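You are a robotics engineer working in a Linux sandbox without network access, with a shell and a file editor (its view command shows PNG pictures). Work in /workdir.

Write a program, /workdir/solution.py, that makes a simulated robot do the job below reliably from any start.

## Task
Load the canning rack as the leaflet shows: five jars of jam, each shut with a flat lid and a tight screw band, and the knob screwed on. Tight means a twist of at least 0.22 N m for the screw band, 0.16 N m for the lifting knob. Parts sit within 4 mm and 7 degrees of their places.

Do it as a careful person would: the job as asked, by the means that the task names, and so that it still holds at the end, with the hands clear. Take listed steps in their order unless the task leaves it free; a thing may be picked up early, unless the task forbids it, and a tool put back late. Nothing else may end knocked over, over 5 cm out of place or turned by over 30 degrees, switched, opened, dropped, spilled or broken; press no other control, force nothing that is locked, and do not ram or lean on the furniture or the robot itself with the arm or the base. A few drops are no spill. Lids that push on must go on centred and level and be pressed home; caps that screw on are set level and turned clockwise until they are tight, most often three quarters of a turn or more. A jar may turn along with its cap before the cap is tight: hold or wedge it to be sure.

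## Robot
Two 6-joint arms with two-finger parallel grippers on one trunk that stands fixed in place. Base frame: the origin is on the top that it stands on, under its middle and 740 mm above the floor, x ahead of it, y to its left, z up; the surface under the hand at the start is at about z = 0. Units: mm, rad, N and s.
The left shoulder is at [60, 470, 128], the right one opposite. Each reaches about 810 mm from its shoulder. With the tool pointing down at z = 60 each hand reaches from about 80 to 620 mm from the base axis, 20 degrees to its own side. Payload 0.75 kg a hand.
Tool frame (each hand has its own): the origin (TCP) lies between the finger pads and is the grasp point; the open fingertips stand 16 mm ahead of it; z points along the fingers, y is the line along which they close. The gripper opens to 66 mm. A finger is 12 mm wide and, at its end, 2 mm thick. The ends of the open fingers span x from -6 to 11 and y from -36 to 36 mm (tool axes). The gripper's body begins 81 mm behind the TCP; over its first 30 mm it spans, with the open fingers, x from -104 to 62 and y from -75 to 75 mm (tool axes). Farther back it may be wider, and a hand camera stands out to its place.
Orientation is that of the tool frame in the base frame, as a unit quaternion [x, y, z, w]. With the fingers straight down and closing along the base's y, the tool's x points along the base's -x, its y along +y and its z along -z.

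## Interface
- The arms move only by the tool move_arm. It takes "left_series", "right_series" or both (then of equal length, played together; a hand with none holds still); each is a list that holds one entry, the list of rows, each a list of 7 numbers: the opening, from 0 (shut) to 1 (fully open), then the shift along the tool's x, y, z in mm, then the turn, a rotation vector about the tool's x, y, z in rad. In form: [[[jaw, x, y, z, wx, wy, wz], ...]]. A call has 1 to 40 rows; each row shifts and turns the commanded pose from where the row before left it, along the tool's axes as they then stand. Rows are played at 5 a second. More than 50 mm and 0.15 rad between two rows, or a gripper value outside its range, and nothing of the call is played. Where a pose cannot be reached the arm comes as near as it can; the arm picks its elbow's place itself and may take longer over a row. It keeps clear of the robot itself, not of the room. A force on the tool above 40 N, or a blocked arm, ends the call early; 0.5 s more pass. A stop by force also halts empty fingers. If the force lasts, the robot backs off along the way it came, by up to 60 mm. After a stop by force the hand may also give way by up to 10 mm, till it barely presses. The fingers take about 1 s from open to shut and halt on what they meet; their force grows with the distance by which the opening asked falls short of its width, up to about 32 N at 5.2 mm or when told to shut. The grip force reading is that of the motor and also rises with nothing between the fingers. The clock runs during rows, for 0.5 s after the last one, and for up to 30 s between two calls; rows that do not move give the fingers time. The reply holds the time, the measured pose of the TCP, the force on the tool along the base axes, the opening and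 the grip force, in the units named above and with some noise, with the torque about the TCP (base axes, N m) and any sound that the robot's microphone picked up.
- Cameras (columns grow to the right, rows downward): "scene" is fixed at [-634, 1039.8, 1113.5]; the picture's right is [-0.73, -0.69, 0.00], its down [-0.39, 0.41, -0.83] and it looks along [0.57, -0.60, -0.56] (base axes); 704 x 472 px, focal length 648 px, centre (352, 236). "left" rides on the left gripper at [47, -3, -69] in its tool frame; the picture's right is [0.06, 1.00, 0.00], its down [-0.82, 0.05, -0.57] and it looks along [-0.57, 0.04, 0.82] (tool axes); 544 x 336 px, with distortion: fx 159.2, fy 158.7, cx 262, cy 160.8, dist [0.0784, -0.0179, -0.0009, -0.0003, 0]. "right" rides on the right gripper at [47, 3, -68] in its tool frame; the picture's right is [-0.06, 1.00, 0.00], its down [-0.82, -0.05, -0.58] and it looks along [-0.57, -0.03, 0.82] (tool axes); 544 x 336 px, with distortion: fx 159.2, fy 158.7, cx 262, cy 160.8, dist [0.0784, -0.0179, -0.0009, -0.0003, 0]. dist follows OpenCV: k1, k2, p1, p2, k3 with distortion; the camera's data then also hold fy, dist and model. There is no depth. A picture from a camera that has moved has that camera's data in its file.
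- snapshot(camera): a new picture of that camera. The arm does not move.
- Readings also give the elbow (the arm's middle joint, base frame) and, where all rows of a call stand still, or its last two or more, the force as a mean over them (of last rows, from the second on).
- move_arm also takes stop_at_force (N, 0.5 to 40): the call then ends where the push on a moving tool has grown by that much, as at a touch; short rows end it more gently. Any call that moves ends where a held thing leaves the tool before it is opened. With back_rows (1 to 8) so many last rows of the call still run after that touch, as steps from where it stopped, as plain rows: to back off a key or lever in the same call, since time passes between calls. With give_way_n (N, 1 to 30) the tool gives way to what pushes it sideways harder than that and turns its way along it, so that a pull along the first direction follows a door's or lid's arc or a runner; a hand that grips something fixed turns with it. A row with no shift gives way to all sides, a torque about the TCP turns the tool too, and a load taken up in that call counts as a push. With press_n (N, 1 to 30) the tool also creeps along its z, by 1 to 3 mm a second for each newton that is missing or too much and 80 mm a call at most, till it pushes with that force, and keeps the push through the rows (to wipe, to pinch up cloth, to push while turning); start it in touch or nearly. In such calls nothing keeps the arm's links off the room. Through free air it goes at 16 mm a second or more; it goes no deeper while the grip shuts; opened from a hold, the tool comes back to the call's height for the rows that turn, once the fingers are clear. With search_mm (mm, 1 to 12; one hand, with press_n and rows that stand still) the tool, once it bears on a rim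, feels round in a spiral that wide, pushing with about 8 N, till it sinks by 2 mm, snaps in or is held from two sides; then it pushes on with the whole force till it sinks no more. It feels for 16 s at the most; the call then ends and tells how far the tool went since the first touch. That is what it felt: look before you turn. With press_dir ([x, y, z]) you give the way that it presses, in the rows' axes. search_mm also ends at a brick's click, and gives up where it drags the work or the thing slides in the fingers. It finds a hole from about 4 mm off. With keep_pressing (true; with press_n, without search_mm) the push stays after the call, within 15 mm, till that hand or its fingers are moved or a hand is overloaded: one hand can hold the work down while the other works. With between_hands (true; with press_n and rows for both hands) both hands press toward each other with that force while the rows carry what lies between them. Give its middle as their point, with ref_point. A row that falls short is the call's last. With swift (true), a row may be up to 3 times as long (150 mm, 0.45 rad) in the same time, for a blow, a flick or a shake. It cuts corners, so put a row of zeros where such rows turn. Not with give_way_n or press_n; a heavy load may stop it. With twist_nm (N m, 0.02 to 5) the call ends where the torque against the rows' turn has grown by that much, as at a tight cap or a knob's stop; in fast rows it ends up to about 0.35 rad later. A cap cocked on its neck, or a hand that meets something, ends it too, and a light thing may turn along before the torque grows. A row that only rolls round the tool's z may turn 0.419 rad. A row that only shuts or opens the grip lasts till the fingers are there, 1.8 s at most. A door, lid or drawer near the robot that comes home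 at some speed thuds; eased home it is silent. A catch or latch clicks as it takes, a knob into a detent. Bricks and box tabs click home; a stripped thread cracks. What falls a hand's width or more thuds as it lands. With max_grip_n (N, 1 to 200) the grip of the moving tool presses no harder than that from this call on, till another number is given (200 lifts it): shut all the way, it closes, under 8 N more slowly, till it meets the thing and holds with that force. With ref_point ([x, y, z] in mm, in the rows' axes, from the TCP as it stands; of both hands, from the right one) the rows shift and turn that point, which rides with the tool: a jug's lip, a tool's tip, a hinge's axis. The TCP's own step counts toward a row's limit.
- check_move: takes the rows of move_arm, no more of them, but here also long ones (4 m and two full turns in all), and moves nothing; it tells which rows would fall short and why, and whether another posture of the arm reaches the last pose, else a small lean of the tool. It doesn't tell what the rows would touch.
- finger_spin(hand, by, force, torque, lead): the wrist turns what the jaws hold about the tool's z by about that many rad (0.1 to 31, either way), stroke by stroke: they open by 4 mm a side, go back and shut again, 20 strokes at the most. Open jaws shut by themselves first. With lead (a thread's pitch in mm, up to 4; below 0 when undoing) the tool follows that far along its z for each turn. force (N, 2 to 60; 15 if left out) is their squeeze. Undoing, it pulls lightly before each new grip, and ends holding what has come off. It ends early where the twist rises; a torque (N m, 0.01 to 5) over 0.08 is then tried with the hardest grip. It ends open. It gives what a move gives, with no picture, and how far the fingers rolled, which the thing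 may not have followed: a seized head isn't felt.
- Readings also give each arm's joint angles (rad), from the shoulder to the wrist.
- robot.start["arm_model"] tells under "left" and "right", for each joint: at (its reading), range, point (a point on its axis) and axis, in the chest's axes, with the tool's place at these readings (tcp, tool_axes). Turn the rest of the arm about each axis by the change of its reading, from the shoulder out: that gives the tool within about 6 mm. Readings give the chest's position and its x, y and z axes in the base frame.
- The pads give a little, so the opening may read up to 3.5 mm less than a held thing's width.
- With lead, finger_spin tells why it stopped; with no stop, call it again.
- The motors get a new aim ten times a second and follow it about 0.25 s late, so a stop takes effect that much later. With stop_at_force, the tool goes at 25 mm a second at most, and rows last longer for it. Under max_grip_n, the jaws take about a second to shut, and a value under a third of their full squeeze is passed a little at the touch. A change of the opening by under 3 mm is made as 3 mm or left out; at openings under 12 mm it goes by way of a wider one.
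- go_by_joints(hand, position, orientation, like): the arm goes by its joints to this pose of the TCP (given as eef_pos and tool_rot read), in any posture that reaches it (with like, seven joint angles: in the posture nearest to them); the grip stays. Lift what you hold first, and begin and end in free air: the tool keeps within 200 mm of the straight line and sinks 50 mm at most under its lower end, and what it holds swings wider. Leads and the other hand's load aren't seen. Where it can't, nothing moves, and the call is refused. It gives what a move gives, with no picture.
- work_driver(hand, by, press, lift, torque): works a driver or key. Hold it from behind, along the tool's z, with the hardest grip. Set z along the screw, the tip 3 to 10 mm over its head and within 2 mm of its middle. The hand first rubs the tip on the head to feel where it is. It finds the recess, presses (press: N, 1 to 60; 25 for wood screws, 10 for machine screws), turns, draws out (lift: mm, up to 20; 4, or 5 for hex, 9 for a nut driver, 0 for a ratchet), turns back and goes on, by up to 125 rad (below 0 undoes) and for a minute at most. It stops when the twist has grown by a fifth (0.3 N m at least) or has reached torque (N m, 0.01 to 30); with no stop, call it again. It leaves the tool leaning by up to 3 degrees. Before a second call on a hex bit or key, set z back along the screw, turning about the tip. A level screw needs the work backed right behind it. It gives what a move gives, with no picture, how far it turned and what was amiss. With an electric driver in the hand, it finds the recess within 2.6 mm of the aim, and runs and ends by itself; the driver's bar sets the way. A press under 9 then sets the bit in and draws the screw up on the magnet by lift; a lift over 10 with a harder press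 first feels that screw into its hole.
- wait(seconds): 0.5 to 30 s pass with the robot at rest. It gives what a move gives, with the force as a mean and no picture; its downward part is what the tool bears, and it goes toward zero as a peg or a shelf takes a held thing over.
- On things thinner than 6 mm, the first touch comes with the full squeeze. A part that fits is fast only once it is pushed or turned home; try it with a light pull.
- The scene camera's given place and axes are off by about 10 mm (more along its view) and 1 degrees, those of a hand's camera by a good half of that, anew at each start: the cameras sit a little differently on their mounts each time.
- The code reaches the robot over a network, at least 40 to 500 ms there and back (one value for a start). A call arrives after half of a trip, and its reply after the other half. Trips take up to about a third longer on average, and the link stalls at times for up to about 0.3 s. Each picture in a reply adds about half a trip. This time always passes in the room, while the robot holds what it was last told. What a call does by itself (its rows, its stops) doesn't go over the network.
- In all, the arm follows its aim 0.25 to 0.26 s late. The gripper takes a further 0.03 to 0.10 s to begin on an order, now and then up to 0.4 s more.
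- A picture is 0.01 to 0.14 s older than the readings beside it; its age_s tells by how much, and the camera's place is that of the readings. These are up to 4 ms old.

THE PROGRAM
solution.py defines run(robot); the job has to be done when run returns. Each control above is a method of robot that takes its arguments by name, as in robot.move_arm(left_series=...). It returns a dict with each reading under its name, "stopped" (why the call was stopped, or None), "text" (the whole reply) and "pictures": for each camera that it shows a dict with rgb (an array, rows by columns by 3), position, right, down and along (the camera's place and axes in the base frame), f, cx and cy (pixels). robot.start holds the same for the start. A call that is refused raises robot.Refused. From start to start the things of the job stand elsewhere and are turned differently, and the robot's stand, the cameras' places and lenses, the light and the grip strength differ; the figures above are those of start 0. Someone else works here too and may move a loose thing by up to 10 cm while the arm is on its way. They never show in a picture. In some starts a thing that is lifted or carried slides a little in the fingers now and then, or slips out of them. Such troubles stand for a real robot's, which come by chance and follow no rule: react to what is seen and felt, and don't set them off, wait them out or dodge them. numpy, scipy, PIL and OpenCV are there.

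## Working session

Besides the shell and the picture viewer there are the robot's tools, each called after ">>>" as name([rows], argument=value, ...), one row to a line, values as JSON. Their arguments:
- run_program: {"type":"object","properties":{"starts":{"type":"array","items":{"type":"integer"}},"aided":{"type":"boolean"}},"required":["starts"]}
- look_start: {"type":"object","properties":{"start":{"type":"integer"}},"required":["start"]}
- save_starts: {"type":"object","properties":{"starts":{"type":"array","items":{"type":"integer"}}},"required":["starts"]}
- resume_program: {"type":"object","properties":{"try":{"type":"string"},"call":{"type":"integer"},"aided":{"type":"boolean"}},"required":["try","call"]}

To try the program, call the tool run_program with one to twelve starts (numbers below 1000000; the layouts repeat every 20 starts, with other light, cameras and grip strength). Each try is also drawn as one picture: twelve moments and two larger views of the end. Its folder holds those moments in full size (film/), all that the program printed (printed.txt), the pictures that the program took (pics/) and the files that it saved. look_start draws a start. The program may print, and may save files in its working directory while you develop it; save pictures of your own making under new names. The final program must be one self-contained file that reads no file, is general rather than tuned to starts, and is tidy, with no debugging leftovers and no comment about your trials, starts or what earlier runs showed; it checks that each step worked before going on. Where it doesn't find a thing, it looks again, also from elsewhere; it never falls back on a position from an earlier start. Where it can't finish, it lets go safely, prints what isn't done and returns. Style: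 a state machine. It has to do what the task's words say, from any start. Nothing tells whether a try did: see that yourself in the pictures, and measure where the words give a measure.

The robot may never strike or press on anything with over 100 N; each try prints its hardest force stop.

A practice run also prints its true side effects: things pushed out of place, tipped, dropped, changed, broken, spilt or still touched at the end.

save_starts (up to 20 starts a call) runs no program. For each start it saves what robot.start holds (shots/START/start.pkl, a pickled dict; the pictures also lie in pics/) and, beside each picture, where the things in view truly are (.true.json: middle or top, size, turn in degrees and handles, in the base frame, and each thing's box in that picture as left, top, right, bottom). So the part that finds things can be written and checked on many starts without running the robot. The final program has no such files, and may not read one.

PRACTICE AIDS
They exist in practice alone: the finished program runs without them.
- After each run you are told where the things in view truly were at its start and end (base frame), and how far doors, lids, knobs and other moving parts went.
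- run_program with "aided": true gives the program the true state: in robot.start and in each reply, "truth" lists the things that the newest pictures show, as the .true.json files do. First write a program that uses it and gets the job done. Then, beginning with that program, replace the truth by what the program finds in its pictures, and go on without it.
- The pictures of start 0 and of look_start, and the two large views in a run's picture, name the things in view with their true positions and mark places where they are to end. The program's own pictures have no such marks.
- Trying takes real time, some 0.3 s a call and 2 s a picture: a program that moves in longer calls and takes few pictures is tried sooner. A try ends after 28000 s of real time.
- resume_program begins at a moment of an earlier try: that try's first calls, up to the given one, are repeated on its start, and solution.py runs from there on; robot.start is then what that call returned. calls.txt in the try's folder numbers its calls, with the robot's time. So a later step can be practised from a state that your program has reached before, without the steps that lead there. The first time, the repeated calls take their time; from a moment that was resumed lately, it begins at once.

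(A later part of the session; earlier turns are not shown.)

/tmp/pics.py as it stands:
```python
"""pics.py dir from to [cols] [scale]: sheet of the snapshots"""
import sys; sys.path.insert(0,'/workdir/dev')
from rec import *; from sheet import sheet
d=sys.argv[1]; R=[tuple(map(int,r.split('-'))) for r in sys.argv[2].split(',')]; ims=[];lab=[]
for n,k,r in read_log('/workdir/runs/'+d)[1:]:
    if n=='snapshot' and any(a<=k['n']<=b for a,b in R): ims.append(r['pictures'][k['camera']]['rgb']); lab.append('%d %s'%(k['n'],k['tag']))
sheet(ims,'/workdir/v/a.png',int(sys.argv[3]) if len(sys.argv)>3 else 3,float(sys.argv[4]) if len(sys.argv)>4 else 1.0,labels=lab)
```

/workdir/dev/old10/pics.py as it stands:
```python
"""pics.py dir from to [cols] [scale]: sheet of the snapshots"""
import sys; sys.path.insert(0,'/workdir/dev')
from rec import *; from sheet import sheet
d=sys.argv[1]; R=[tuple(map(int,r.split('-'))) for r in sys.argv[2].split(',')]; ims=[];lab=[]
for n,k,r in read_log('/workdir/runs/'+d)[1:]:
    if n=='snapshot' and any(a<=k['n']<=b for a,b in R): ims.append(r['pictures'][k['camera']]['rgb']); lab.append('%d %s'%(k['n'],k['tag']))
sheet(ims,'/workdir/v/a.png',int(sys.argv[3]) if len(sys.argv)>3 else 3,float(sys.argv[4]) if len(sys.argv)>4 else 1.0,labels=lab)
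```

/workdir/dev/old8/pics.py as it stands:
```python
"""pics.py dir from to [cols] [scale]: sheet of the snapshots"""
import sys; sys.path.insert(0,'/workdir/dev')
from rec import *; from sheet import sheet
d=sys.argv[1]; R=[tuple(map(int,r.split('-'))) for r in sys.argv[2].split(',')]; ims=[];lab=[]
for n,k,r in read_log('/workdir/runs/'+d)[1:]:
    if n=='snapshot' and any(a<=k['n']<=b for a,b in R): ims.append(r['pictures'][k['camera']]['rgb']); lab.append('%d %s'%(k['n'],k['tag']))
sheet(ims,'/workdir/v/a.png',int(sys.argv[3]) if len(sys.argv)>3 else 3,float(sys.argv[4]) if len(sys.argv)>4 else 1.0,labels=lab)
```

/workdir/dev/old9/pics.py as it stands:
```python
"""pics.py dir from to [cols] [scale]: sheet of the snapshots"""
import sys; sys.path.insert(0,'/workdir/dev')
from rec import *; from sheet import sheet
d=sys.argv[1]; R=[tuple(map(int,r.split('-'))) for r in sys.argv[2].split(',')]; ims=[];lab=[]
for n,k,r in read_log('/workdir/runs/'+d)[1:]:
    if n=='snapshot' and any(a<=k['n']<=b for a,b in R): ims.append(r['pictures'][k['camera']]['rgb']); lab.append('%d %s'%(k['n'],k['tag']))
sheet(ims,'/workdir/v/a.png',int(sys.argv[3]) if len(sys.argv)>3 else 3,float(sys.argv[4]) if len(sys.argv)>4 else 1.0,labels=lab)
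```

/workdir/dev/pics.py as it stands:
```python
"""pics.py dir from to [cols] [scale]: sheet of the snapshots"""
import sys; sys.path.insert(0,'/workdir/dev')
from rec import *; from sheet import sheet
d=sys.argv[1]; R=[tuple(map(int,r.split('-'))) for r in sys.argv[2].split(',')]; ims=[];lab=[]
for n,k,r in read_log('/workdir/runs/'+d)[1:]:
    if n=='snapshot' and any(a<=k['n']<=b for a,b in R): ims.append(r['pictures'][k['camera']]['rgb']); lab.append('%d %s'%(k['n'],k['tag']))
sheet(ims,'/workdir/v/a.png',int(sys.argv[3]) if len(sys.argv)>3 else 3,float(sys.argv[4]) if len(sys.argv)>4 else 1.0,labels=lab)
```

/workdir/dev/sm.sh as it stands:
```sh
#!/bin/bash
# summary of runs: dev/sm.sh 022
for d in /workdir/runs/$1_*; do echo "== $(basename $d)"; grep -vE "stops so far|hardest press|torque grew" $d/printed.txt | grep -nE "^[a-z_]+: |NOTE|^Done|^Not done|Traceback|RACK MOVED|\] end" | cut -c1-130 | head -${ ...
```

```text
                                                                                                                                                                                                                                                                                                                                                                                                                                                                                                                                                                                                                                                                                                                                                                                                                                                                                                                                                                                                                                                                                                                                                                                                                                                                                                                                                                                                                                                                                                              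                                                                                                                                                                                                                                                                                                                                                                                                                                                                                                                                                                                                                                                                                                                                                                                                                                                                                                                                                                                                                                                                                    .

start 203: the program ran to its end; ended at 1929 s after 882 calls; force stops 0; side effects: none; picture: runs/034_start203/film.png
truly, at the start (base frame, mm): canning rack middle [371.0, -35.0, 50.0], turned -93.0 degrees; canning jar middle [286.0, -203.0, 41.0], turned 88.0 degrees; flat lid middle [297.0, 154.0, 19.0], turned 87.0 degrees; canning jar middle [372.0, -206.0, 41.0], turned 88.0 degrees; flat lid middle [381.0, 149.0, 19.0], turned 87.0 degrees; canning jar middle [458.0, -209.0, 41.0], turned 88.0 degrees; flat lid middle [465.0, 145.0, 19.0], turned 87.0 degrees; canning jar middle [260.0, -317.0, 41.0], turned 20.0 degrees; flat lid middle [301.0, 235.0, 19.0], turned 87.0 degrees; canning jar middle [381.0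, -333.0, 41.0], turned 56.0 degrees; flat lid middle [385.0, 231.0, 19.0], turned 87.0 degrees; screw band middle [305.0, 317.0, 16.0], turned 87.0 degrees; screw band middle [389.0, 313.0, 16.0], turned 87.0 degrees; screw band middle [510.0, 274.0, 16.0], turned -118.0 degrees; screw band middle [310.0, 399.0, 16.0], turned 87.0 degrees; screw band middle [396.0, 439.0, 14.0], turned 66.0 degrees
truly, at the end (base frame, mm): canning rack middle [210.0, -37.0, 50.0], turned -116.0 degrees; canning jar middle [258.0, 12.0, 39.0], turned -15.0 degrees; flat lid middle [202.0, -105.0, 72.0], turned -55.0 degrees; canning jar middle [177.0, 22.0, 39.0], turned -91.0 degrees; flat lid middle [273.0, -67.0, 72.0], turned -77.0 degrees; canning jar middle [141.0, -48.0, 39.0], turned 75.0 degrees; flat lid middle [178.0, 22.0, 72.0], turned -72.0 degrees; canning jar middle [273.0, -67.0, 39.0], turned -41.0 degrees; flat lid middle [257.0, 12.0, 72.0], turned -79.0 degrees; canning jar middle [201.0, -105.0, 39.0], turned -26.0 degrees; flat lid middle [142.0, -49.0, 72.0], turned -78.0 degrees; screw band middle [201.0, -105.0, 69.0], turned 160.0 degrees; screw band middle [273.0, -67.0, 69.0], turned 126.0 degrees; screw band middle [177.0, 22.0, 69.0], turned -15.0 degrees; screw band middle [258.0, 12.0, 69.0], turned 158.0 degrees; screw band middle [141.0, -48.0, 69.0], turned 128.0 degrees
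                                                                                                                                                                                                                                                                                                                                                                                                                                                                                                                                                                                                                                                                                                                                                                                                                                                                                                                                                                                                                                                                                                                                                                                                                                                                                                                                                                                                                                                                                                                                                                                                                                                                                                                                                                                                                                                                                                                                                                                                                                                                                                                                                                                                                                                                                                                                                                                                                                                                                                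                                                                                                  .

start 204: the program ran to its end; ended at 1343 s after 723 calls; force stops 0; side effects: none; picture: runs/034_start204/film.png
truly, at the start (base frame, mm): canning rack middle [338.0, -25.0, 50.0], turned -84.0 degrees; canning jar middle [186.0, -191.0, 39.0], turned 78.0 degrees; flat lid middle [240.0, 156.0, 19.0], turned 92.0 degrees; canning jar middle [323.0, -209.0, 41.0], turned 86.0 degrees; flat lid middle [324.0, 159.0, 19.0], turned 92.0 degrees; canning jar middle [409.0, -215.0, 41.0], turned 86.0 degrees; flat lid middle [408.0, 162.0, 19.0], turned 92.0 degrees; canning jar middle [258.0, -348.0, 38.0], turned 12.0 degrees; flat lid middle [237.0, 237.0, 19.0], turned 92.0 degrees; canning jar middle [355.0, -313.0, 41.0], turned 136.0 degrees; flat lid middle [321.0, 241.0, 19.0], turned 92.0 degrees; screw band middle [234.0, 319.0, 16.0], turned 92.0 degrees; screw band middle [318.0, 323.0, 16.0], turned 92.0 degrees; screw band middle [406.0, 282.0, 16.0], turned 123.0 degrees; screw band middle [225.0, 447.0, 14.0], turned -83.0 degrees; screw band middle [319.0, 451.0, 14.0], turned -28.0 degrees
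truly, at the end (base frame, mm): canning rack middle [200.0, -35.0, 50.0], turned -115.0 degrees; canning jar middle [246.0, 15.0, 39.0], turned 81.0 degrees; flat lid middle [263.0, -65.0, 72.0], turned 37.0 degrees; canning jar middle [166.0, 26.0, 39.0], turned -170.0 degrees; flat lid middle [192.0, -104.0, 72.0], turned 88.0 degrees; canning jar middle [264.0, -65.0, 39.0], turned 138.0 degrees; flat lid middle [246.0, 15.0, 72.0], turned 79.0 degrees; canning jar middle [191.0, -105.0, 39.0], turned 63.0 degrees; flat lid middle [131.0, -50.0, 72.0], turned 64.0 degrees; canning jar middle [131.0, -50.0, 39.0], turned 140.0 degrees; flat lid middle [165.0, 12.0, 75.0], turned -141.0 degrees; screw band middle [234.0, 319.0, 16.0], turned 92.0 degrees; screw band middle [318.0, 323.0, 16.0], turned 92.0 degrees; screw band middle [406.0, 282.0, 16.0], turned 123.0 degrees; screw band middle [225.0, 447.0, 14.0], turned -83.0 degrees; screw band middle [319.0, 451.0, 14.0], turned -28.0 degrees
                                                                                                                                                                                                                                                                                                                                                                                                                                                                                                                                                                                                                                                                                                                                                                                                                                                                                                                                                                                                                                                                                                                                                                                                                                                                                                                                                                                                                                       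                                                                                                                                                                                                                                                                                                                                                                                                                                                                                                                                                                                                                                                                                                                                                                                                                                                                                                                                                                                                                                                                                                                                                           .

start 205: the program ran to its end; ended at 1334 s after 806 calls; force stops 0; side effects: none; picture: runs/034_start205/film.png
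truly, at the start (base frame, mm): canning rack middle [366.0, -64.0, 50.0], turned -92.0 degrees; canning jar middle [255.0, -227.0, 41.0], turned 39.0 degrees; flat lid middle [291.0, 107.0, 19.0], turned 90.0 degrees; canning jar middle [365.0, -247.0, 41.0], turned 93.0 degrees; flat lid middle [375.0, 107.0, 19.0], turned 90.0 degrees; canning jar middle [477.0, -254.0, 41.0], turned 134.0 degrees; flat lid middle [459.0, 107.0, 19.0], turned 90.0 degrees; canning jar middle [228.0, -376.0, 37.0], turned -144.0 degrees; flat lid middle [291.0, 189.0, 19.0], turned 90.0 degrees; canning jar middle [357.0, -361.0, 41.0], turned -107.0 degrees; flat lid middle [375.0, 189.0, 19.0], turned 90.0 degrees; screw band middle [275.0, 284.0, 16.0], turned -150.0 degrees; screw band middle [375.0, 271.0, 16.0], turned 90.0 degrees; screw band middle [473.0, 205.0, 16.0], turned 57.0 degrees; screw band middle [513.0, 314.0, 13.0], turned 52.0 degrees; screw band middle [380.0, 384.0, 16.0], turned -97.0 degrees
truly, at the end (base frame, mm): canning rack middle [208.0, -32.0, 50.0], turned -115.0 degrees; canning jar middle [256.0, 17.0, 39.0], turned -77.0 degrees; flat lid middle [270.0, -60.0, 72.0], turned -53.0 degrees; canning jar middle [175.0, 27.0, 39.0], turned 36.0 degrees; flat lid middle [140.0, -43.0, 72.0], turned -62.0 degrees; canning jar middle [271.0, -60.0, 39.0], turned 61.0 degrees; flat lid middle [175.0, 27.0, 72.0], turned -76.0 degrees; canning jar middle [200.0, -99.0, 39.0], turned -36.0 degrees; flat lid middle [201.0, -99.0, 72.0], turned -45.0 degrees; canning jar middle [139.0, -44.0, 39.0], turned 137.0 degrees; flat lid middle [256.0, 17.0, 72.0], turned -55.0 degrees; screw band middle [200.0, -99.0, 69.0], turned -29.0 degrees; screw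 band middle [271.0, -60.0, 69.0], turned -170.0 degrees; screw band middle [139.0, -44.0, 69.0], turned 170.0 degrees; screw band middle [175.0, 27.0, 69.0], turned 140.0 degrees; screw band middle [256.0, 17.0, 69.0], turned 18.0 degrees
                                                                                                                                                                                                                                                                                                                                                                                                                                                                                                                                                                                                                                                                                                                                                                                                                                                                                                                                                                                                                                                                                                                                                                                                                                                                                                                                                                                                                                                                                                                                                                                                                                                                                                                                                                                                                                                                                                                                                                                                                                                                                                                                                                                                                                                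                                                                                                                                                                                                                                                                                                                                                  .

start 206: the program ran to its end; ended at 1506 s after 850 calls; force stops 0; side effects: none; picture: runs/034_start206/film.png
truly, at the start (base frame, mm): canning rack middle [375.0, -65.0, 50.0], turned -90.0 degrees; canning jar middle [292.0, -241.0, 41.0], turned 78.0 degrees; flat lid middle [286.0, 103.0, 19.0], turned 91.0 degrees; canning jar middle [376.0, -259.0, 41.0], turned 78.0 degrees; flat lid middle [370.0, 104.0, 19.0], turned 91.0 degrees; canning jar middle [460.0, -276.0, 41.0], turned 78.0 degrees; flat lid middle [454.0, 105.0, 19.0], turned 91.0 degrees; canning jar middle [274.0, -325.0, 41.0], turned 78.0 degrees; flat lid middle [286.0, 185.0, 19.0], turned 91.0 degrees; canning jar middle [359.0, -343.0, 41.0], turned 78.0 degrees; flat lid middle [370.0, 186.0, 19.0], turned 91.0 degrees; screw band middle [285.0, 267.0, 16.0], turned 91.0 degrees; screw band middle [459.0, 180.0, 16.0], turned 157.0 degrees; screw band middle [443.0, 263.0, 16.0], turned 11.0 degrees; screw band middle [312.0, 339.0, 16.0], turned 4.0 degrees; screw band middle [396.0, 364.0, 16.0], turned -24.0 degrees
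truly, at the end (base frame, mm): canning rack middle [208.0, -46.0, 50.0], turned -118.0 degrees; canning jar middle [258.0, 1.0, 39.0], turned -13.0 degrees; flat lid middle [195.0, -114.0, 72.0], turned -68.0 degrees; canning jar middle [176.0, 15.0, 39.0], turned -95.0 degrees; flat lid middle [270.0, -79.0, 72.0], turned -75.0 degrees; canning jar middle [195.0, -114.0, 39.0], turned 2.0 degrees; flat lid middle [176.0, 15.0, 72.0], turned -66.0 degrees; canning jar middle [270.0, -79.0, 39.0], turned 18.0 degrees; flat lid middle [258.0, 1.0, 72.0], turned -53.0 degrees; canning jar middle [140.0, -54.0, 39.0], turned -46.0 degrees; flat lid middle [139.0, -54.0, 72.0], turned -82.0 degrees; screw band middle [195.0, -114.0, 69.0], turned -108.0 degrees; screw band middle [140.0, -54.0, 69.0], turned -112.0 degrees; screw band middle [270.0, -79.0, 69.0], turned 51.0 degrees; screw band middle [258.0, 1.0, 69.0], turned 99.0 degrees; screw band middle [176.0, 15.0, 69.0], turned 82.0 degrees
                                                                                                                                                                                                                                                                                                                                                                                                                                                                                                                                                                                                                                                                                                                                                                                                                                                                                                                                                                                                                                                                                                                                                                                                                                                                                                                                                                                                                                         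                                                                                                                                                                                                                                                                                                                                                                                                                                                                                                                                                                                                                                                                                                                                                                                                                                                                                                                                                                                                                                                                                                                                                         .

start 209: the program ran to its end; ended at 1793 s after 1066 calls; force stops 0; side effects: none; picture: runs/034_start209/film.png
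truly, at the start (base frame, mm): canning rack middle [369.0, -68.0, 50.0], turned -95.0 degrees; canning jar middle [295.0, -250.0, 41.0], turned 90.0 degrees; flat lid middle [286.0, 101.0, 19.0], turned 89.0 degrees; canning jar middle [381.0, -250.0, 41.0], turned 90.0 degrees; flat lid middle [370.0, 99.0, 19.0], turned 89.0 degrees; canning jar middle [471.0, -278.0, 41.0], turned 61.0 degrees; flat lid middle [454.0, 98.0, 19.0], turned 89.0 degrees; canning jar middle [295.0, -336.0, 41.0], turned 90.0 degrees; flat lid middle [288.0, 183.0, 19.0], turned 89.0 degrees; canning jar middle [378.0, -369.0, 41.0], turned 32.0 degrees; flat lid middle [372.0, 181.0, 19.0], turned 89.0 degrees; screw band middle [289.0, 292.0, 16.0], turned 167.0 degrees; screw band middle [373.0, 263.0, 16.0], turned 89.0 degrees; screw band middle [482.0, 281.0, 16.0], turned -173.0 degrees; screw band middle [237.0, 399.0, 12.0], turned -10.0 degrees; screw band middle [482.0, 369.0, 14.0], turned -47.0 degrees
truly, at the end (base frame, mm): canning rack middle [207.0, -34.0, 50.0], turned -116.0 degrees; canning jar middle [256.0, 14.0, 39.0], turned -17.0 degrees; flat lid middle [270.0, -64.0, 72.0], turned -53.0 degrees; canning jar middle [176.0, 26.0, 39.0], turned 12.0 degrees; flat lid middle [139.0, -45.0, 72.0], turned -78.0 degrees; canning jar middle [139.0, -45.0, 39.0], turned -65.0 degrees; flat lid middle [256.0, 14.0, 72.0], turned -122.0 degrees; canning jar middle [271.0, -64.0, 39.0], turned 38.0 degrees; flat lid middle [177.0, 26.0, 72.0], turned -55.0 degrees; canning jar middle [199.0, -102.0, 39.0], turned -37.0 degrees; flat lid middle [198.0, -102.0, 72.0], turned -35.0 degrees; screw band middle [199.0, -102.0, 69.0], turned -88.0 degrees; screw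 band middle [271.0, -64.0, 69.0], turned 142.0 degrees; screw band middle [139.0, -45.0, 69.0], turned -87.0 degrees; screw band middle [256.0, 14.0, 69.0], turned 68.0 degrees; screw band middle [176.0, 26.0, 69.0], turned 140.0 degrees
                                                                                                                                                                                                                                                                                                                                                                                                                                                                                                                                                                                                                                                                                                                                                                                                                                                                                                                                                                                                                                                                                                                                                                                                                                                                                                                                                                                                                                                                                                                                                                                                                                                                                                                                                                                                                                                                                                                                                                                                                                                                                                                                                                                                                                                 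                                                                                                                                                                                                                                                                                                                                                 .

start 210: the program ran to its end; ended at 1388 s after 788 calls; force stops 0; side effects: none; picture: runs/034_start210/film.png
truly, at the start (base frame, mm): canning rack middle [394.0, -55.0, 50.0], turned -90.0 degrees; canning jar middle [274.0, -243.0, 41.0], turned 90.0 degrees; flat lid middle [286.0, 110.0, 19.0], turned 88.0 degrees; canning jar middle [360.0, -243.0, 41.0], turned 90.0 degrees; flat lid middle [370.0, 106.0, 19.0], turned 88.0 degrees; canning jar middle [446.0, -242.0, 41.0], turned 90.0 degrees; flat lid middle [454.0, 103.0, 19.0], turned 88.0 degrees; canning jar middle [242.0, -345.0, 41.0], turned 140.0 degrees; flat lid middle [289.0, 192.0, 19.0], turned 88.0 degrees; canning jar middle [397.0, -329.0, 41.0], turned -122.0 degrees; flat lid middle [373.0, 188.0, 19.0], turned 88.0 degrees; screw band middle [292.0, 273.0, 16.0], turned 88.0 degrees; screw band middle [413.0, 267.0, 16.0], turned 29.0 degrees; screw band middle [509.0, 212.0, 13.0], turned -56.0 degrees; screw band middle [280.0, 365.0, 16.0], turned -82.0 degrees; screw band middle [442.0, 392.0, 15.0], turned 14.0 degrees
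truly, at the end (base frame, mm): canning rack middle [209.0, -52.0, 50.0], turned -116.0 degrees; canning jar middle [258.0, -4.0, 39.0], turned -11.0 degrees; flat lid middle [258.0, -4.0, 72.0], turned -44.0 degrees; canning jar middle [176.0, 8.0, 39.0], turned -73.0 degrees; flat lid middle [271.0, -83.0, 72.0], turned -65.0 degrees; canning jar middle [271.0, -83.0, 39.0], turned 11.0 degrees; flat lid middle [177.0, 9.0, 72.0], turned -79.0 degrees; canning jar middle [199.0, -119.0, 39.0], turned 16.0 degrees; flat lid middle [142.0, -62.0, 72.0], turned -73.0 degrees; canning jar middle [142.0, -63.0, 39.0], turned 152.0 degrees; flat lid middle [200.0, -120.0, 72.0], turned -55.0 degrees; screw band middle [199.0, -119.0, 69.0], turned -150.0 degrees; screw band middle [271.0, -83.0, 69.0], turned 77.0 degrees; screw band middle [142.0, -63.0, 69.0], turned 41.0 degrees; screw band middle [258.0, -4.0, 69.0], turned 10.0 degrees; screw band middle [176.0, 8.0, 69.0], turned 82.0 degrees
                                                                                                                                                                                                                                                                                                                                                                                                                                                                                                                                                                                                                                                                                                                                                                                                                                                                                                                                                                                                                                                                                                                                                                                                                                                                                                                                                                                                                                          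                                                                                                                                                                                                                                                                                                                                                                                                                                                                                                                                                                                                                                                                                                                                                                                                                                                                                                                                                                                                                                                                                                                                                        .

start 213: the program ran to its end; ended at 1406 s after 758 calls; force stops 0; side effects: none; picture: runs/034_start213/film.png
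truly, at the start (base frame, mm): canning rack middle [383.0, -65.0, 50.0], turned -93.0 degrees; canning jar middle [292.0, -276.0, 41.0], turned -146.0 degrees; flat lid middle [295.0, 103.0, 19.0], turned 95.0 degrees; canning jar middle [393.0, -266.0, 41.0], turned 81.0 degrees; flat lid middle [378.0, 110.0, 19.0], turned 95.0 degrees; canning jar middle [478.0, -279.0, 41.0], turned 81.0 degrees; flat lid middle [462.0, 116.0, 19.0], turned 95.0 degrees; canning jar middle [243.0, -384.0, 38.0], turned 46.0 degrees; flat lid middle [288.0, 184.0, 19.0], turned 95.0 degrees; canning jar middle [380.0, -351.0, 41.0], turned 81.0 degrees; flat lid middle [372.0, 191.0, 19.0], turned 95.0 degrees; screw band middle [474.0, 197.0, 16.0], turned -50.0 degrees; screw band middle [310.0, 272.0, 16.0], turned 168.0 degrees; screw band middle [473.0, 297.0, 16.0], turned -120.0 degrees; screw band middle [282.0, 377.0, 16.0], turned -171.0 degrees; screw band middle [435.0, 404.0, 14.0], turned 140.0 degrees
truly, at the end (base frame, mm): canning rack middle [199.0, -45.0, 50.0], turned -115.0 degrees; canning jar middle [246.0, 5.0, 39.0], turned 107.0 degrees; flat lid middle [263.0, -74.0, 72.0], turned -30.0 degrees; canning jar middle [164.0, 14.0, 39.0], turned -97.0 degrees; flat lid middle [131.0, -58.0, 72.0], turned -69.0 degrees; canning jar middle [192.0, -113.0, 39.0], turned 1.0 degrees; flat lid middle [164.0, 15.0, 72.0], turned -58.0 degrees; canning jar middle [263.0, -74.0, 39.0], turned 1.0 degrees; flat lid middle [192.0, -113.0, 72.0], turned -77.0 degrees; canning jar middle [131.0, -58.0, 39.0], turned -4.0 degrees; flat lid middle [246.0, 5.0, 72.0], turned -62.0 degrees; screw band middle [263.0, -74.0, 69.0], turned 6.0 degrees; screw band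 middle [164.0, 14.0, 69.0], turned -78.0 degrees; screw band middle [192.0, -113.0, 69.0], turned -19.0 degrees; screw band middle [131.0, -58.0, 69.0], turned -94.0 degrees; screw band middle [246.0, 5.0, 69.0], turned -110.0 degrees
                                                                                                                                                                                                                                                                                                                                                                                                                                                                                                                                                                                                                                                                                                                                                                                                                                                                                                                                                                                                                                                                                                                                                                                                                                                                                                                                                                                                                                                                                                                                                                                                                                                                                                                                                                                                                                                                                                                                                                                                                                                                                                                                                                                                                                                    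                                                                                                                                                                                                                                                                                                                                              .

start 214: the program ran to its end; ended at 2002 s after 1025 calls; force stops 0; side effects: none; picture: runs/034_start214/film.png
truly, at the start (base frame, mm): canning rack middle [261.0, -72.0, 50.0], turned -97.0 degrees; canning jar middle [116.0, -250.0, 37.0], turned 138.0 degrees; flat lid middle [200.0, 102.0, 19.0], turned 89.0 degrees; canning jar middle [262.0, -251.0, 41.0], turned 90.0 degrees; flat lid middle [284.0, 99.0, 19.0], turned 89.0 degrees; canning jar middle [348.0, -251.0, 41.0], turned 90.0 degrees; flat lid middle [368.0, 97.0, 19.0], turned 89.0 degrees; canning jar middle [177.0, -338.0, 41.0], turned 90.0 degrees; flat lid middle [202.0, 183.0, 19.0], turned 89.0 degrees; canning jar middle [263.0, -337.0, 41.0], turned 90.0 degrees; flat lid middle [286.0, 181.0, 19.0], turned 89.0 degrees; screw band middle [205.0, 255.0, 16.0], turned -85.0 degrees; screw band middle [288.0, 263.0, 16.0], turned 89.0 degrees; screw band middle [395.0, 278.0, 16.0], turned 82.0 degrees; screw band middle [206.0, 347.0, 16.0], turned 89.0 degrees; screw band middle [362.0, 386.0, 14.0], turned -45.0 degrees
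truly, at the end (base frame, mm): canning rack middle [197.0, -59.0, 50.0], turned -112.0 degrees; canning jar middle [130.0, -75.0, 39.0], turned -12.0 degrees; flat lid middle [193.0, -127.0, 72.0], turned -77.0 degrees; canning jar middle [242.0, -6.0, 39.0], turned -1.0 degrees; flat lid middle [260.0, -86.0, 72.0], turned -54.0 degrees; canning jar middle [159.0, 0.0, 39.0], turned 47.0 degrees; flat lid middle [159.0, 1.0, 72.0], turned -58.0 degrees; canning jar middle [260.0, -86.0, 39.0], turned 65.0 degrees; flat lid middle [131.0, -76.0, 72.0], turned -47.0 degrees; canning jar middle [193.0, -127.0, 39.0], turned 2.0 degrees; flat lid middle [242.0, -7.0, 72.0], turned -69.0 degrees; screw band middle [193.0, -127.0, 69.0], turned 31.0 degrees; screw band middle [260.0, -86.0, 69.0], turned -164.0 degrees; screw band middle [130.0, -75.0, 69.0], turned 178.0 degrees; screw band middle [242.0, -6.0, 69.0], turned -176.0 degrees; screw band middle [159.0, 0.0, 69.0], turned 38.0 degrees
                                                                                                                                                                                                                                                                                                                                                                                                                                                                                                                                                                                                                                                                                                                                                                                                                                                                                                                                                                                                                                                                                                                                                                                                                                                                                                                                                                                                                                          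                                                                                                                                                                                                                                                                                                                                                                                                                                                                                                                                                                                                                                                                                                                                                                                                                                                                                                                                                                                                                                                                                                                                                        .

start 216: the program ran to its end; ended at 1362 s after 806 calls; force stops 0; side effects: none; picture: runs/034_start216/film.png
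truly, at the start (base frame, mm): canning rack middle [226.0, -37.0, 50.0], turned 0.0 degrees; canning jar middle [444.0, -346.0, 37.0], turned -34.0 degrees; flat lid middle [233.0, 164.0, 19.0], turned 83.0 degrees; canning jar middle [315.0, -211.0, 41.0], turned 96.0 degrees; flat lid middle [316.0, 153.0, 19.0], turned 83.0 degrees; canning jar middle [400.0, -203.0, 41.0], turned 96.0 degrees; flat lid middle [399.0, 142.0, 19.0], turned 83.0 degrees; canning jar middle [237.0, -305.0, 41.0], turned 96.0 degrees; flat lid middle [243.0, 245.0, 19.0], turned 83.0 degrees; canning jar middle [354.0, -311.0, 41.0], turned 0.0 degrees; flat lid middle [327.0, 234.0, 19.0], turned 83.0 degrees; screw band middle [264.0, 343.0, 16.0], turned -59.0 degrees; screw band middle [350.0, 348.0, 16.0], turned -6.0 degrees; screw band middle [425.0, 238.0, 16.0], turned 178.0 degrees; screw band middle [345.0, 439.0, 15.0], turned 132.0 degrees; screw band middle [444.0, 376.0, 16.0], turned 173.0 degrees
truly, at the end (base frame, mm): canning rack middle [206.0, -38.0, 50.0], turned 30.0 degrees; canning jar middle [200.0, -106.0, 39.0], turned -106.0 degrees; flat lid middle [251.0, 13.0, 72.0], turned -126.0 degrees; canning jar middle [251.0, 13.0, 39.0], turned -12.0 degrees; flat lid middle [200.0, -106.0, 72.0], turned -99.0 degrees; canning jar middle [171.0, 21.0, 39.0], turned 46.0 degrees; flat lid middle [171.0, 20.0, 72.0], turned -71.0 degrees; canning jar middle [270.0, -65.0, 39.0], turned 29.0 degrees; flat lid middle [139.0, -51.0, 72.0], turned -79.0 degrees; canning jar middle [139.0, -51.0, 39.0], turned -113.0 degrees; flat lid middle [270.0, -65.0, 72.0], turned -77.0 degrees; screw band middle [200.0, -106.0, 69.0], turned 3.0 degrees; screw band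 middle [270.0, -65.0, 69.0], turned 37.0 degrees; screw band middle [139.0, -51.0, 69.0], turned -90.0 degrees; screw band middle [171.0, 21.0, 69.0], turned -152.0 degrees; screw band middle [251.0, 13.0, 69.0], turned -127.0 degrees
                                                                                                                                                                                                                                                                                                                                                                                                                                                                                                                                                                                                                                                                                                                                                                                                                                                                                                                                                                                                                                                                                                                                                                                                                                                                                                                                                                                                                                                                                                                                                                                                                                                                                                                                                                                                                                                                                                                                                                                                                                                                                                                                                                                                                                                    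                                                                                                                                                                                                                                                                                                                                              .
```

```bash
cd /workdir && cut -c1-230 /tmp/d0.txt /tmp/d1.txt; dev/sm.sh 034
```

```text
300 of 300 404 s
300 of 300 361 s
== 034_start200
537:Done: five jars are shut tight in the rack, and the knob is screwed on.
538:[844] end [5, 5, 5, 5, 5] 5
== 034_start201
481:examine_knob: the knob isn't where it was seen
532:Done: five jars are shut tight in the rack, and the knob is screwed on.
533:[822] end [5, 5, 5, 5, 5] 5
== 034_start202
275:pick: the band isn't where it was seen
523:Done: five jars are shut tight in the rack, and the knob is screwed on.
524:[800] end [5, 5, 5, 5, 5] 5
== 034_start203
102:    NOTE 163 stopped in row 8 (right hand): the held thing left the tool; the commanded pose is now the measured one
103:place: the right arm stopped on its way: stopped in row 8 (right hand): the held thing left the tool; the commanded pose is no
558:Done: five jars are shut tight in the rack, and the knob is screwed on.
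559:[882] end [5, 5, 5, 5, 5] 5
== 034_start204
163:    NOTE 245 stopped in row 26 (left hand): the held thing left the tool; the commanded pose is now the measured one
164:place: the left arm stopped on its way: stopped in row 26 (left hand): the held thing left the tool; the commanded pose is now
175:pick: the lid isn't where it was seen
266:pick: the lid isn't where it was seen
277:pick: the lid isn't where it was seen
286:pick: the lid isn't where it was seen
296:pick: the lid isn't where it was seen
306:pick: the lid isn't where it was seen
357:find: no loose jar is to be seen within reach
362:find: no loose jar is to be seen within reach
367:find: no loose jar is to be seen within reach
373:find: no loose jar is to be seen within reach
379:find: no loose jar is to be seen within reach
384:find: no loose jar is to be seen within reach
== 034_start205
68:pick: the right arm can't reach [ 217. -376.   95.]
124:pick: the right arm can't reach [ 211. -377.  114.]
133:pick: the right arm can't reach [ 217. -376.   95.]
531:Done: five jars are shut tight in the rack, and the knob is screwed on.
532:[806] end [5, 5, 5, 5, 5] 5
== 034_start206
544:Done: five jars are shut tight in the rack, and the knob is screwed on.
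545:[850] end [5, 5, 5, 5, 5] 5
== 034_start209
281:place: the band doesn't go into its place
357:place: the band doesn't go into its place
523:place: the band doesn't go into its place
705:Done: five jars are shut tight in the rack, and the knob is screwed on.
706:[1066] end [5, 5, 5, 5, 5] 5
== 034_start210
501:    RACK MOVED [-2.39 -7.5   0.    0.    0.   -0.01]
519:Done: five jars are shut tight in the rack, and the knob is screwed on.
520:[788] end [5, 5, 5, 5, 5] 5
== 034_start213
477:Done: five jars are shut tight in the rack, and the knob is screwed on.
478:[758] end [5, 5, 5, 5, 5] 5
== 034_start214
295:place: the band doesn't go into its place
369:place: the band doesn't go into its place
678:Done: five jars are shut tight in the rack, and the knob is screwed on.
679:[1025] end [5, 5, 5, 5, 5] 5
== 034_start216
5:fit_arms: the sightings of the rack don't agree
497:Done: five jars are shut tight in the rack, and the knob is screwed on.
498:[806] end [5, 5, 5, 5, 5] 5
```

```bash
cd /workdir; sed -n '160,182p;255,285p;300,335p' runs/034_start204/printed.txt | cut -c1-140
```

```text
    held [ 2.5  0.1 11.9] [-0.24  0.01 -0.97] 0.87 was [ 2.3  0.  11.3] [-0.25  0.   -0.97] 48.8
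[244] place lid 0 t=359
    carry [ 65.  51.  51.  51.  51.  74. 101. 106. 107.] 0.0
    NOTE 245 stopped in row 26 (left hand): the held thing left the tool; the commanded pose is now the measured one
place: the left arm stopped on its way: stopped in row 26 (left hand): the held thing left the tool; the commanded pose is now the measured 
    TROUBLE
[245] recover lid 0 t=366
[249] plan lid 0 t=371
[249] seek lid 0 t=371
    rack 40 [ 0.16  0.52  0.37 -0.    0.    0.  ]
    rack 21 [-0.17 -0.34  0.48  0.    0.    0.  ]
[253] find lid 0 t=381
    guess [334.7    3.27   4.22] [ 0.01 -0.02  1.  ] 0.32 -2.4390461277000144
[255] pick lid 0 t=388
    near [339.1   3.    4.3] [-0.02 -0.01  1.  ] 0.41 0.80 -0.16
pick: the lid isn't where it was seen
    TROUBLE
[257] recover lid 0 t=392
[261] plan lid 0 t=397
[261] find lid 0 t=397
    guess [245.47 153.98  19.19] [-0.02  0.02  1.  ] 0.32 -1.0404133421399164
[263] pick lid 0 t=404
    near [246.  155.7  21.8] [0.02 0.02 1.  ] 0.83 1.00 0.32
      down 2.2 [-1.3  -0.15  1.56] [-2.1, 5.9, -0.1]
[355] inspect lid 1 t=534
    placed [253.4  15.7  76.7] [-0.6   0.73  1.46 -0.02 -0.01] 0.51 1.00 jam 0.000
[356] plan lid 1 t=534
[356] find lid 2 t=534
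    guess [334.98   5.74   4.29] [0.02 0.04 1.  ] 0.08 -2.6362764230924522
    guess [505.08 158.96  19.19] [0.   0.01 1.  ] 0.16 -0.6100066084395418
    guess [330.01  19.71  19.31] [-0.08 -0.13  0.99] 0.08 -2.8308753725334244
[374] pick lid 2 t=569
    near [338.2   4.1   8.2] [ 0.02 -0.02  1.  ] 0.79 0.73 0.16
    near [336.8   4.7   5.8] [-0.01 -0.24  0.97] 0.58 0.82 0.08
pick: the lid isn't where it was seen
    TROUBLE
[378] recover lid 2 t=575
[382] plan lid 2 t=581
[382] find lid 2 t=581
    guess [330.48  21.34  21.37] [-0.04 -0.15  0.99] 0.0 -2.8285137287319118
    guess [331.18   8.84   5.79] [-0.    0.01  1.  ] 0.24 -2.4394440018836656
[405] find lid 2 t=642
    guess [324.74  21.44  20.33] [ 0.   -0.06  1.  ] 0.0 0.07707379259973424
[407] pick lid 2 t=647
    near [330.9   3.5  -3.3] [0.05 0.09 0.99] 0.69 0.87 0.24
pick: the lid isn't where it was seen
    TROUBLE
[409] recover lid 2 t=655
[413] plan lid 2 t=660
[414] find lid 2 t=668
    guess [329.86  19.5   18.74] [-0.1  -0.13  0.99] 0.08 -2.8313304205139507
    guess [323.95  22.45  21.35] [-0.02 -0.09  1.  ] 0.0 -2.838171319611617
[434] pick lid 2 t=710
    near [329.7   2.1  -4.2] [ 0.07 -0.03  1.  ] 0.72 0.49 0.24
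[462] find lid 2 t=759
    guess [331.93   1.23   2.52] [-0.07 -0.1   0.99] 0.48 -2.4453639323979495
    guess [324.63  21.05  17.16] [ 0.01 -0.05  1.  ] 0.0 -2.838416970665702
    guess [323.28  24.21  23.04] [-0.01 -0.09  1.  ] 0.0 0.16244839327994032
[484] pick lid 2 t=812
    near [329.4   1.7  -4.8] [ 0.1  -0.01  0.99] 0.72 0.47 0.24
pick: the lid isn't where it was seen
    TROUBLE
[486] recover lid 2 t=820
[490] plan lid 2 t=826
[490] find lid 2 t=826
    guess [521.38 160.24   7.62] [-0.01  0.04  1.  ] 0.16 -0.791305269448407
    guess [330.33  18.65  17.18] [-0.1  -0.12  0.99] 0.08 -2.8313897243008084
    guess [323.02  23.54  19.78] [-0.   -0.05  1.  ] 0.0 -2.8386538227830815
[517] find lid 2 t=896
    guess [324.65  21.27  20.69] [ 0.01 -0.05  1.  ] 0.0 0.07706366865250858
[519] pick lid 2 t=900
    near [335.8   5.    2.2] [0.   0.01 1.  ] 0.99 0.73 0.0
      inch [0.28 0.44 1.06]
      inch [0.27 0.48 0.74]
      inch [-0.18 -0.3  -0.62]
    at [-0.25 -0.44  2.55] [ 0. -0.  0.]
    held [-6.2 -0.7 30.7] [-0.02  0.   -1.  ] 0.97 was [ 1.5  0.  14. ] [-0.  0. -1.] 49.0
[529] place lid 2 t=915
    carry [ 97. 124. 125. 125. 125. 135.] 0.0
    held [-6.2 -0.7 30.7] [-0.02  0.   -1.  ] 0.95 was [-6.2 -0.7 30.7] [-0.02  0.   -1.  ] 49.0
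    rack 51 [ 0.36  0.83  0.26 -0.   -0.    0.  ]
      inch [-0.19  0.48  0.8 ]
      inch [ 0.93 -1.55 -3.31]
      down 5.6 [0.68 0.96 6.37] [-2.3, -5.6, 1.9]
      down 2.2 [-0.37  1.1   4.65] [-0.6, 0.0, 3.0]
[538] inspect lid 2 t=930
    placed [173.9  21.1  75.4] [-0.76 -4.3   0.94  0.01 -0.  ] 0.33 0.77 jam 0.282
    badly [172.6  15.4  77.2] [ -2.01 -10.     2.69   0.03   0.2 ] 0.51 0.81
    placed [173.   15.8  75. ] [-1.62 -9.55  0.46  0.01  0.  ] 0.47 0.80 jam 0.275
    badly [173.2  14.9  78.4] [ -1.42 -10.41   3.95  -0.06   0.07] 0.50 0.79
```

```bash
cd /workdir && sed -n '240,312p' runs/034_start209/printed.txt | grep -v inch | cut -c1-130
```

```text
[331] pick band 4 t=513
    near [289.3 291.6  22.4] [ 0.   -0.01  1.  ] 0.92 1.00 0.32
    at [0.09 0.45 0.68] [ 0.02 -0.02 -0.03]
    held [-1.2  0.1  5.1] [-0.32  0.02 -0.95] 0.96 was [-0.5  0.   5.6] [-0.32  0.02 -0.95] 55.8
[342] place band 4 t=526
    carry [ 60.  55.  55.  55.  55.  76. 109. 109. 110. 110. 110.] 0.0
    held [-1.2  0.2  5.4] [-0.31  0.02 -0.95] 0.91 was [-1.2  0.1  5.1] [-0.32  0.02 -0.95] 55.8
    rack 26 [ 0.28 -0.54  0.98 -0.    0.   -0.  ]
      down 5.5 [ 0.84 -1.06  9.09] [0.4, -1.7, 4.0]
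    held [-1.2  0.2  5.5] [-0.31  0.02 -0.95] 0.94 was [-1.2  0.1  5.1] [-0.32  0.02 -0.95] 55.8
      down 5.5 [1.14 0.43 7.21] [-0.3, 3.8, 3.0]
      down 2.0 [1.   0.29 5.12] [-0.5, 1.4, 4.5]
    held [-1.1  0.1  5.2] [-0.32  0.02 -0.95] 0.89 was [-1.2  0.1  5.1] [-0.32  0.02 -0.95] 55.8
      down 5.5 [-0.83 -0.35  7.93] [-1.5, 6.0, 2.8]
    held [-1.2  0.2  5.4] [-0.31  0.02 -0.95] 0.89 was [-1.2  0.1  5.1] [-0.32  0.02 -0.95] 55.8
      down 5.5 [-0.82 -0.18  7.95] [-2.0, 8.5, 1.0]
    held [-1.2  0.2  5.5] [-0.31  0.02 -0.95] 0.94 was [-1.2  0.1  5.1] [-0.32  0.02 -0.95] 55.8
      down 5.5 [0.17 0.7  7.76] [-1.6, 5.6, 3.4]
    held [-1.1  0.1  5.2] [-0.31  0.02 -0.95] 0.91 was [-1.2  0.1  5.1] [-0.32  0.02 -0.95] 55.8
      down 5.5 [ 0.95 -1.7   8.34] [-1.5, 11.3, 2.1]
    held [-1.4  0.2  5.5] [-0.33  0.02 -0.94] 0.90 was [-1.2  0.1  5.1] [-0.32  0.02 -0.95] 55.8
place: the band doesn't go into its place
    TROUBLE
[385] recover band 4 t=584
    held [-1.4  0.2  5.4] [-0.33  0.02 -0.94] 0.90 was [-1.2  0.1  5.1] [-0.32  0.02 -0.95] 55.8
    carry [118. 110. 110. 110. 110.  98.  65.  54.  54.  54.  54.] 0.0
      down 3.2 [ 0.72 -1.33  4.47] [-0.5, 0.6, 4.0]
      down -1.5 [ 0.86 -1.47  1.17] [-3.3, 2.7, 4.8]
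[398] centre_lid band 4 t=607
    look lid [ 199.9 -108.3   76.4] [-1.34 -1.21  0.4   0.09 -0.04] 0.67 1.00
    edge 48.9 [-1.22 -1.16  1.53]
    held [ 6.7 -0.5 11.4] [ 0.15 -0.03 -0.99] 0.64 was [ 2.6  0.  13. ] [ 0.09 -0.04 -1.  ] 48.9
      down 1.0 [0.49 1.08 3.66] [-3.9, -9.9, 5.9]
[418] inspect band 4 t=639
    placed [202.4 -97.9  81.2] [ 1.32  8.73 -1.36  0.14 -0.01] 0.43 0.00 jam 0.000
    badly [ 203.8 -102.8   72.1] [  2.65   3.87 -10.46   0.    -0.01] 0.51 0.00
    placed [203.7 -99.3  78.6] [ 2.6   7.32 -3.9   0.1   0.03] 0.54 0.00 jam 0.000
    badly [203.7 -99.3  78.8] [ 2.6   7.36 -3.75  0.1   0.03] 0.51 0.00
    placed [ 197.5 -106.4   85.6] [-3.6   0.28  3.05  0.01 -0.07] 0.23 0.00 jam 0.000
    badly [203.7 -99.3  76.9] [ 2.59  7.37 -5.58  0.04 -0.  ] 0.44 0.00
[429] plan band 4 t=658
[429] seek band 4 t=658
    rack 0 None
```

```bash
cd /workdir && python3 dev/pics.py 034_start204 520-521,527-531 3 1.0 && cp v/a.png v/b.png; grep -nE '^\[[0-9]+\] (inspect|centre_lid|sight_rims|recover)|placed|look |edge|TROUBLE' runs/034_start209/printed.txt | sed -n '11,75p' | cut -c1-120 | grep -v "0.00 jam"
```

```text
128:[191] sight_rims lid 4 t=306
129:    look jar [271.3 -66.6  72.8] [-0.43  0.48  0.8  -0.01 -0.  ] 0.93 1.00
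130:    look jar [253.2  13.6  73. ] [-0.43 -0.7   1.03 -0.01  0.01] 0.85 1.00
131:    look jar [174.4  23.5  73.1] [ 0.26 -0.88  1.12 -0.01 -0.  ] 0.88 1.00
132:    look jar [139.4 -52.4  73.6] [-0.66 -0.15  1.61 -0.01  0.  ] 0.87 1.00
133:    look jar [ 201.1 -106.6   73. ] [-0.14  0.4   1.01 -0.02  0.  ] 0.96 1.00
152:[234] inspect lid 4 t=370
153:    placed [ 199. -105.   77.] [-2.14  1.63  1.44 -0.02 -0.02] 0.61 1.00 jam 0.000
174:[258] inspect lid 0 t=405
175:    placed [270.3 -65.5  76.8] [-0.99  1.08  1.55 -0.03 -0.01] 0.69 1.00 jam 0.000
192:[278] inspect lid 3 t=436
193:    placed [138.6 -51.2  75.8] [-0.81  1.16 -0.32 -0.    0.  ] 0.36 0.96 jam 0.000
213:[304] inspect lid 1 t=474
214:    placed [253.5  14.9  76.8] [ 0.25  1.21  1.23 -0.02  0.01] 0.55 1.00 jam 0.000
235:[328] inspect lid 2 t=510
236:    placed [174.6  23.2  76.7] [ 0.11 -0.31  1.04 -0.01 -0.  ] 0.50 1.00 jam 0.000
282:    TROUBLE
283:[385] recover band 4 t=584
292:[398] centre_lid band 4 t=607
293:    look lid [ 199.9 -108.3   76.4] [-1.34 -1.21  0.4   0.09 -0.04] 0.67 1.00
296:    edge 48.9 [-1.22 -1.16  1.53]
303:[418] inspect band 4 t=639
358:    TROUBLE
359:[489] recover band 4 t=743
365:[499] centre_lid band 4 t=763
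366:    look lid [ 200.6 -106.6   76.7] [-0.69  0.47  0.69  0.11 -0.02] 0.54 1.00
368:    look lid [ 201.3 -105.9   76.5] [0.04 1.16 0.52 0.09 0.04] 0.68 1.00
370:    edge 48.9 [0.97 0.22 1.18]
374:[519] inspect band 4 t=795
403:[556] inspect band 4 t=863
404:    placed [ 201.7 -107.3   81.8] [ 0.57 -0.7  -0.69  0.   -0.  ] 0.90 0.99 jam 0.000
429:[586] inspect band 0 t=909
430:    placed [271.9 -66.1  81.4] [ 0.62  0.42 -0.93  0.    0.01] 0.89 0.78 jam 0.000
449:[609] inspect band 3 t=947
450:    placed [139.9 -53.2  82.3] [ 0.48 -0.85 -0.81  0.    0.  ] 0.86 0.96 jam 0.000
473:[636] inspect band 1 t=989
474:    placed [254.2  11.8  79.7] [ 0.95 -1.82 -2.83 -0.04 -0.02] 0.85 0.99 jam 0.000
524:    TROUBLE
525:[697] recover band 2 t=1074
533:[709] centre_lid band 2 t=1097
534:    look lid [175.6  20.1  77.6] [ 1.45 -4.32  1.58 -0.02  0.03] 0.78 1.00
537:    edge 48.9 [ 1.13 -4.22  1.61]
541:[726] inspect band 2 t=1126
570:[763] inspect band 2 t=1196
571:    placed [175.   23.4  82. ] [ 0.6  -0.08 -0.61 -0.    0.  ] 0.94 0.99 jam 0.000
574:    look band [ 200.3 -106.5   80.3] [-0.91  0.51 -1.19  0.02  0.03] 0.76 0.78
582:    look band [271.8 -65.8  82.8] [ 0.06  1.22  1.29  0.03 -0.02] 0.68 0.71
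590:    look band [138.7 -52.1  81.7] [-1.3   0.18  0.19  0.01  0.  ] 0.82 1.00
598:    look band [252.8  12.8  81.3] [-0.87 -1.57 -0.18  0.01  0.01] 0.61 0.70
606:    look band [173.5  23.6  81.8] [-0.71 -0.82  0.26 -0.   -0.  ] 0.78 0.81
```

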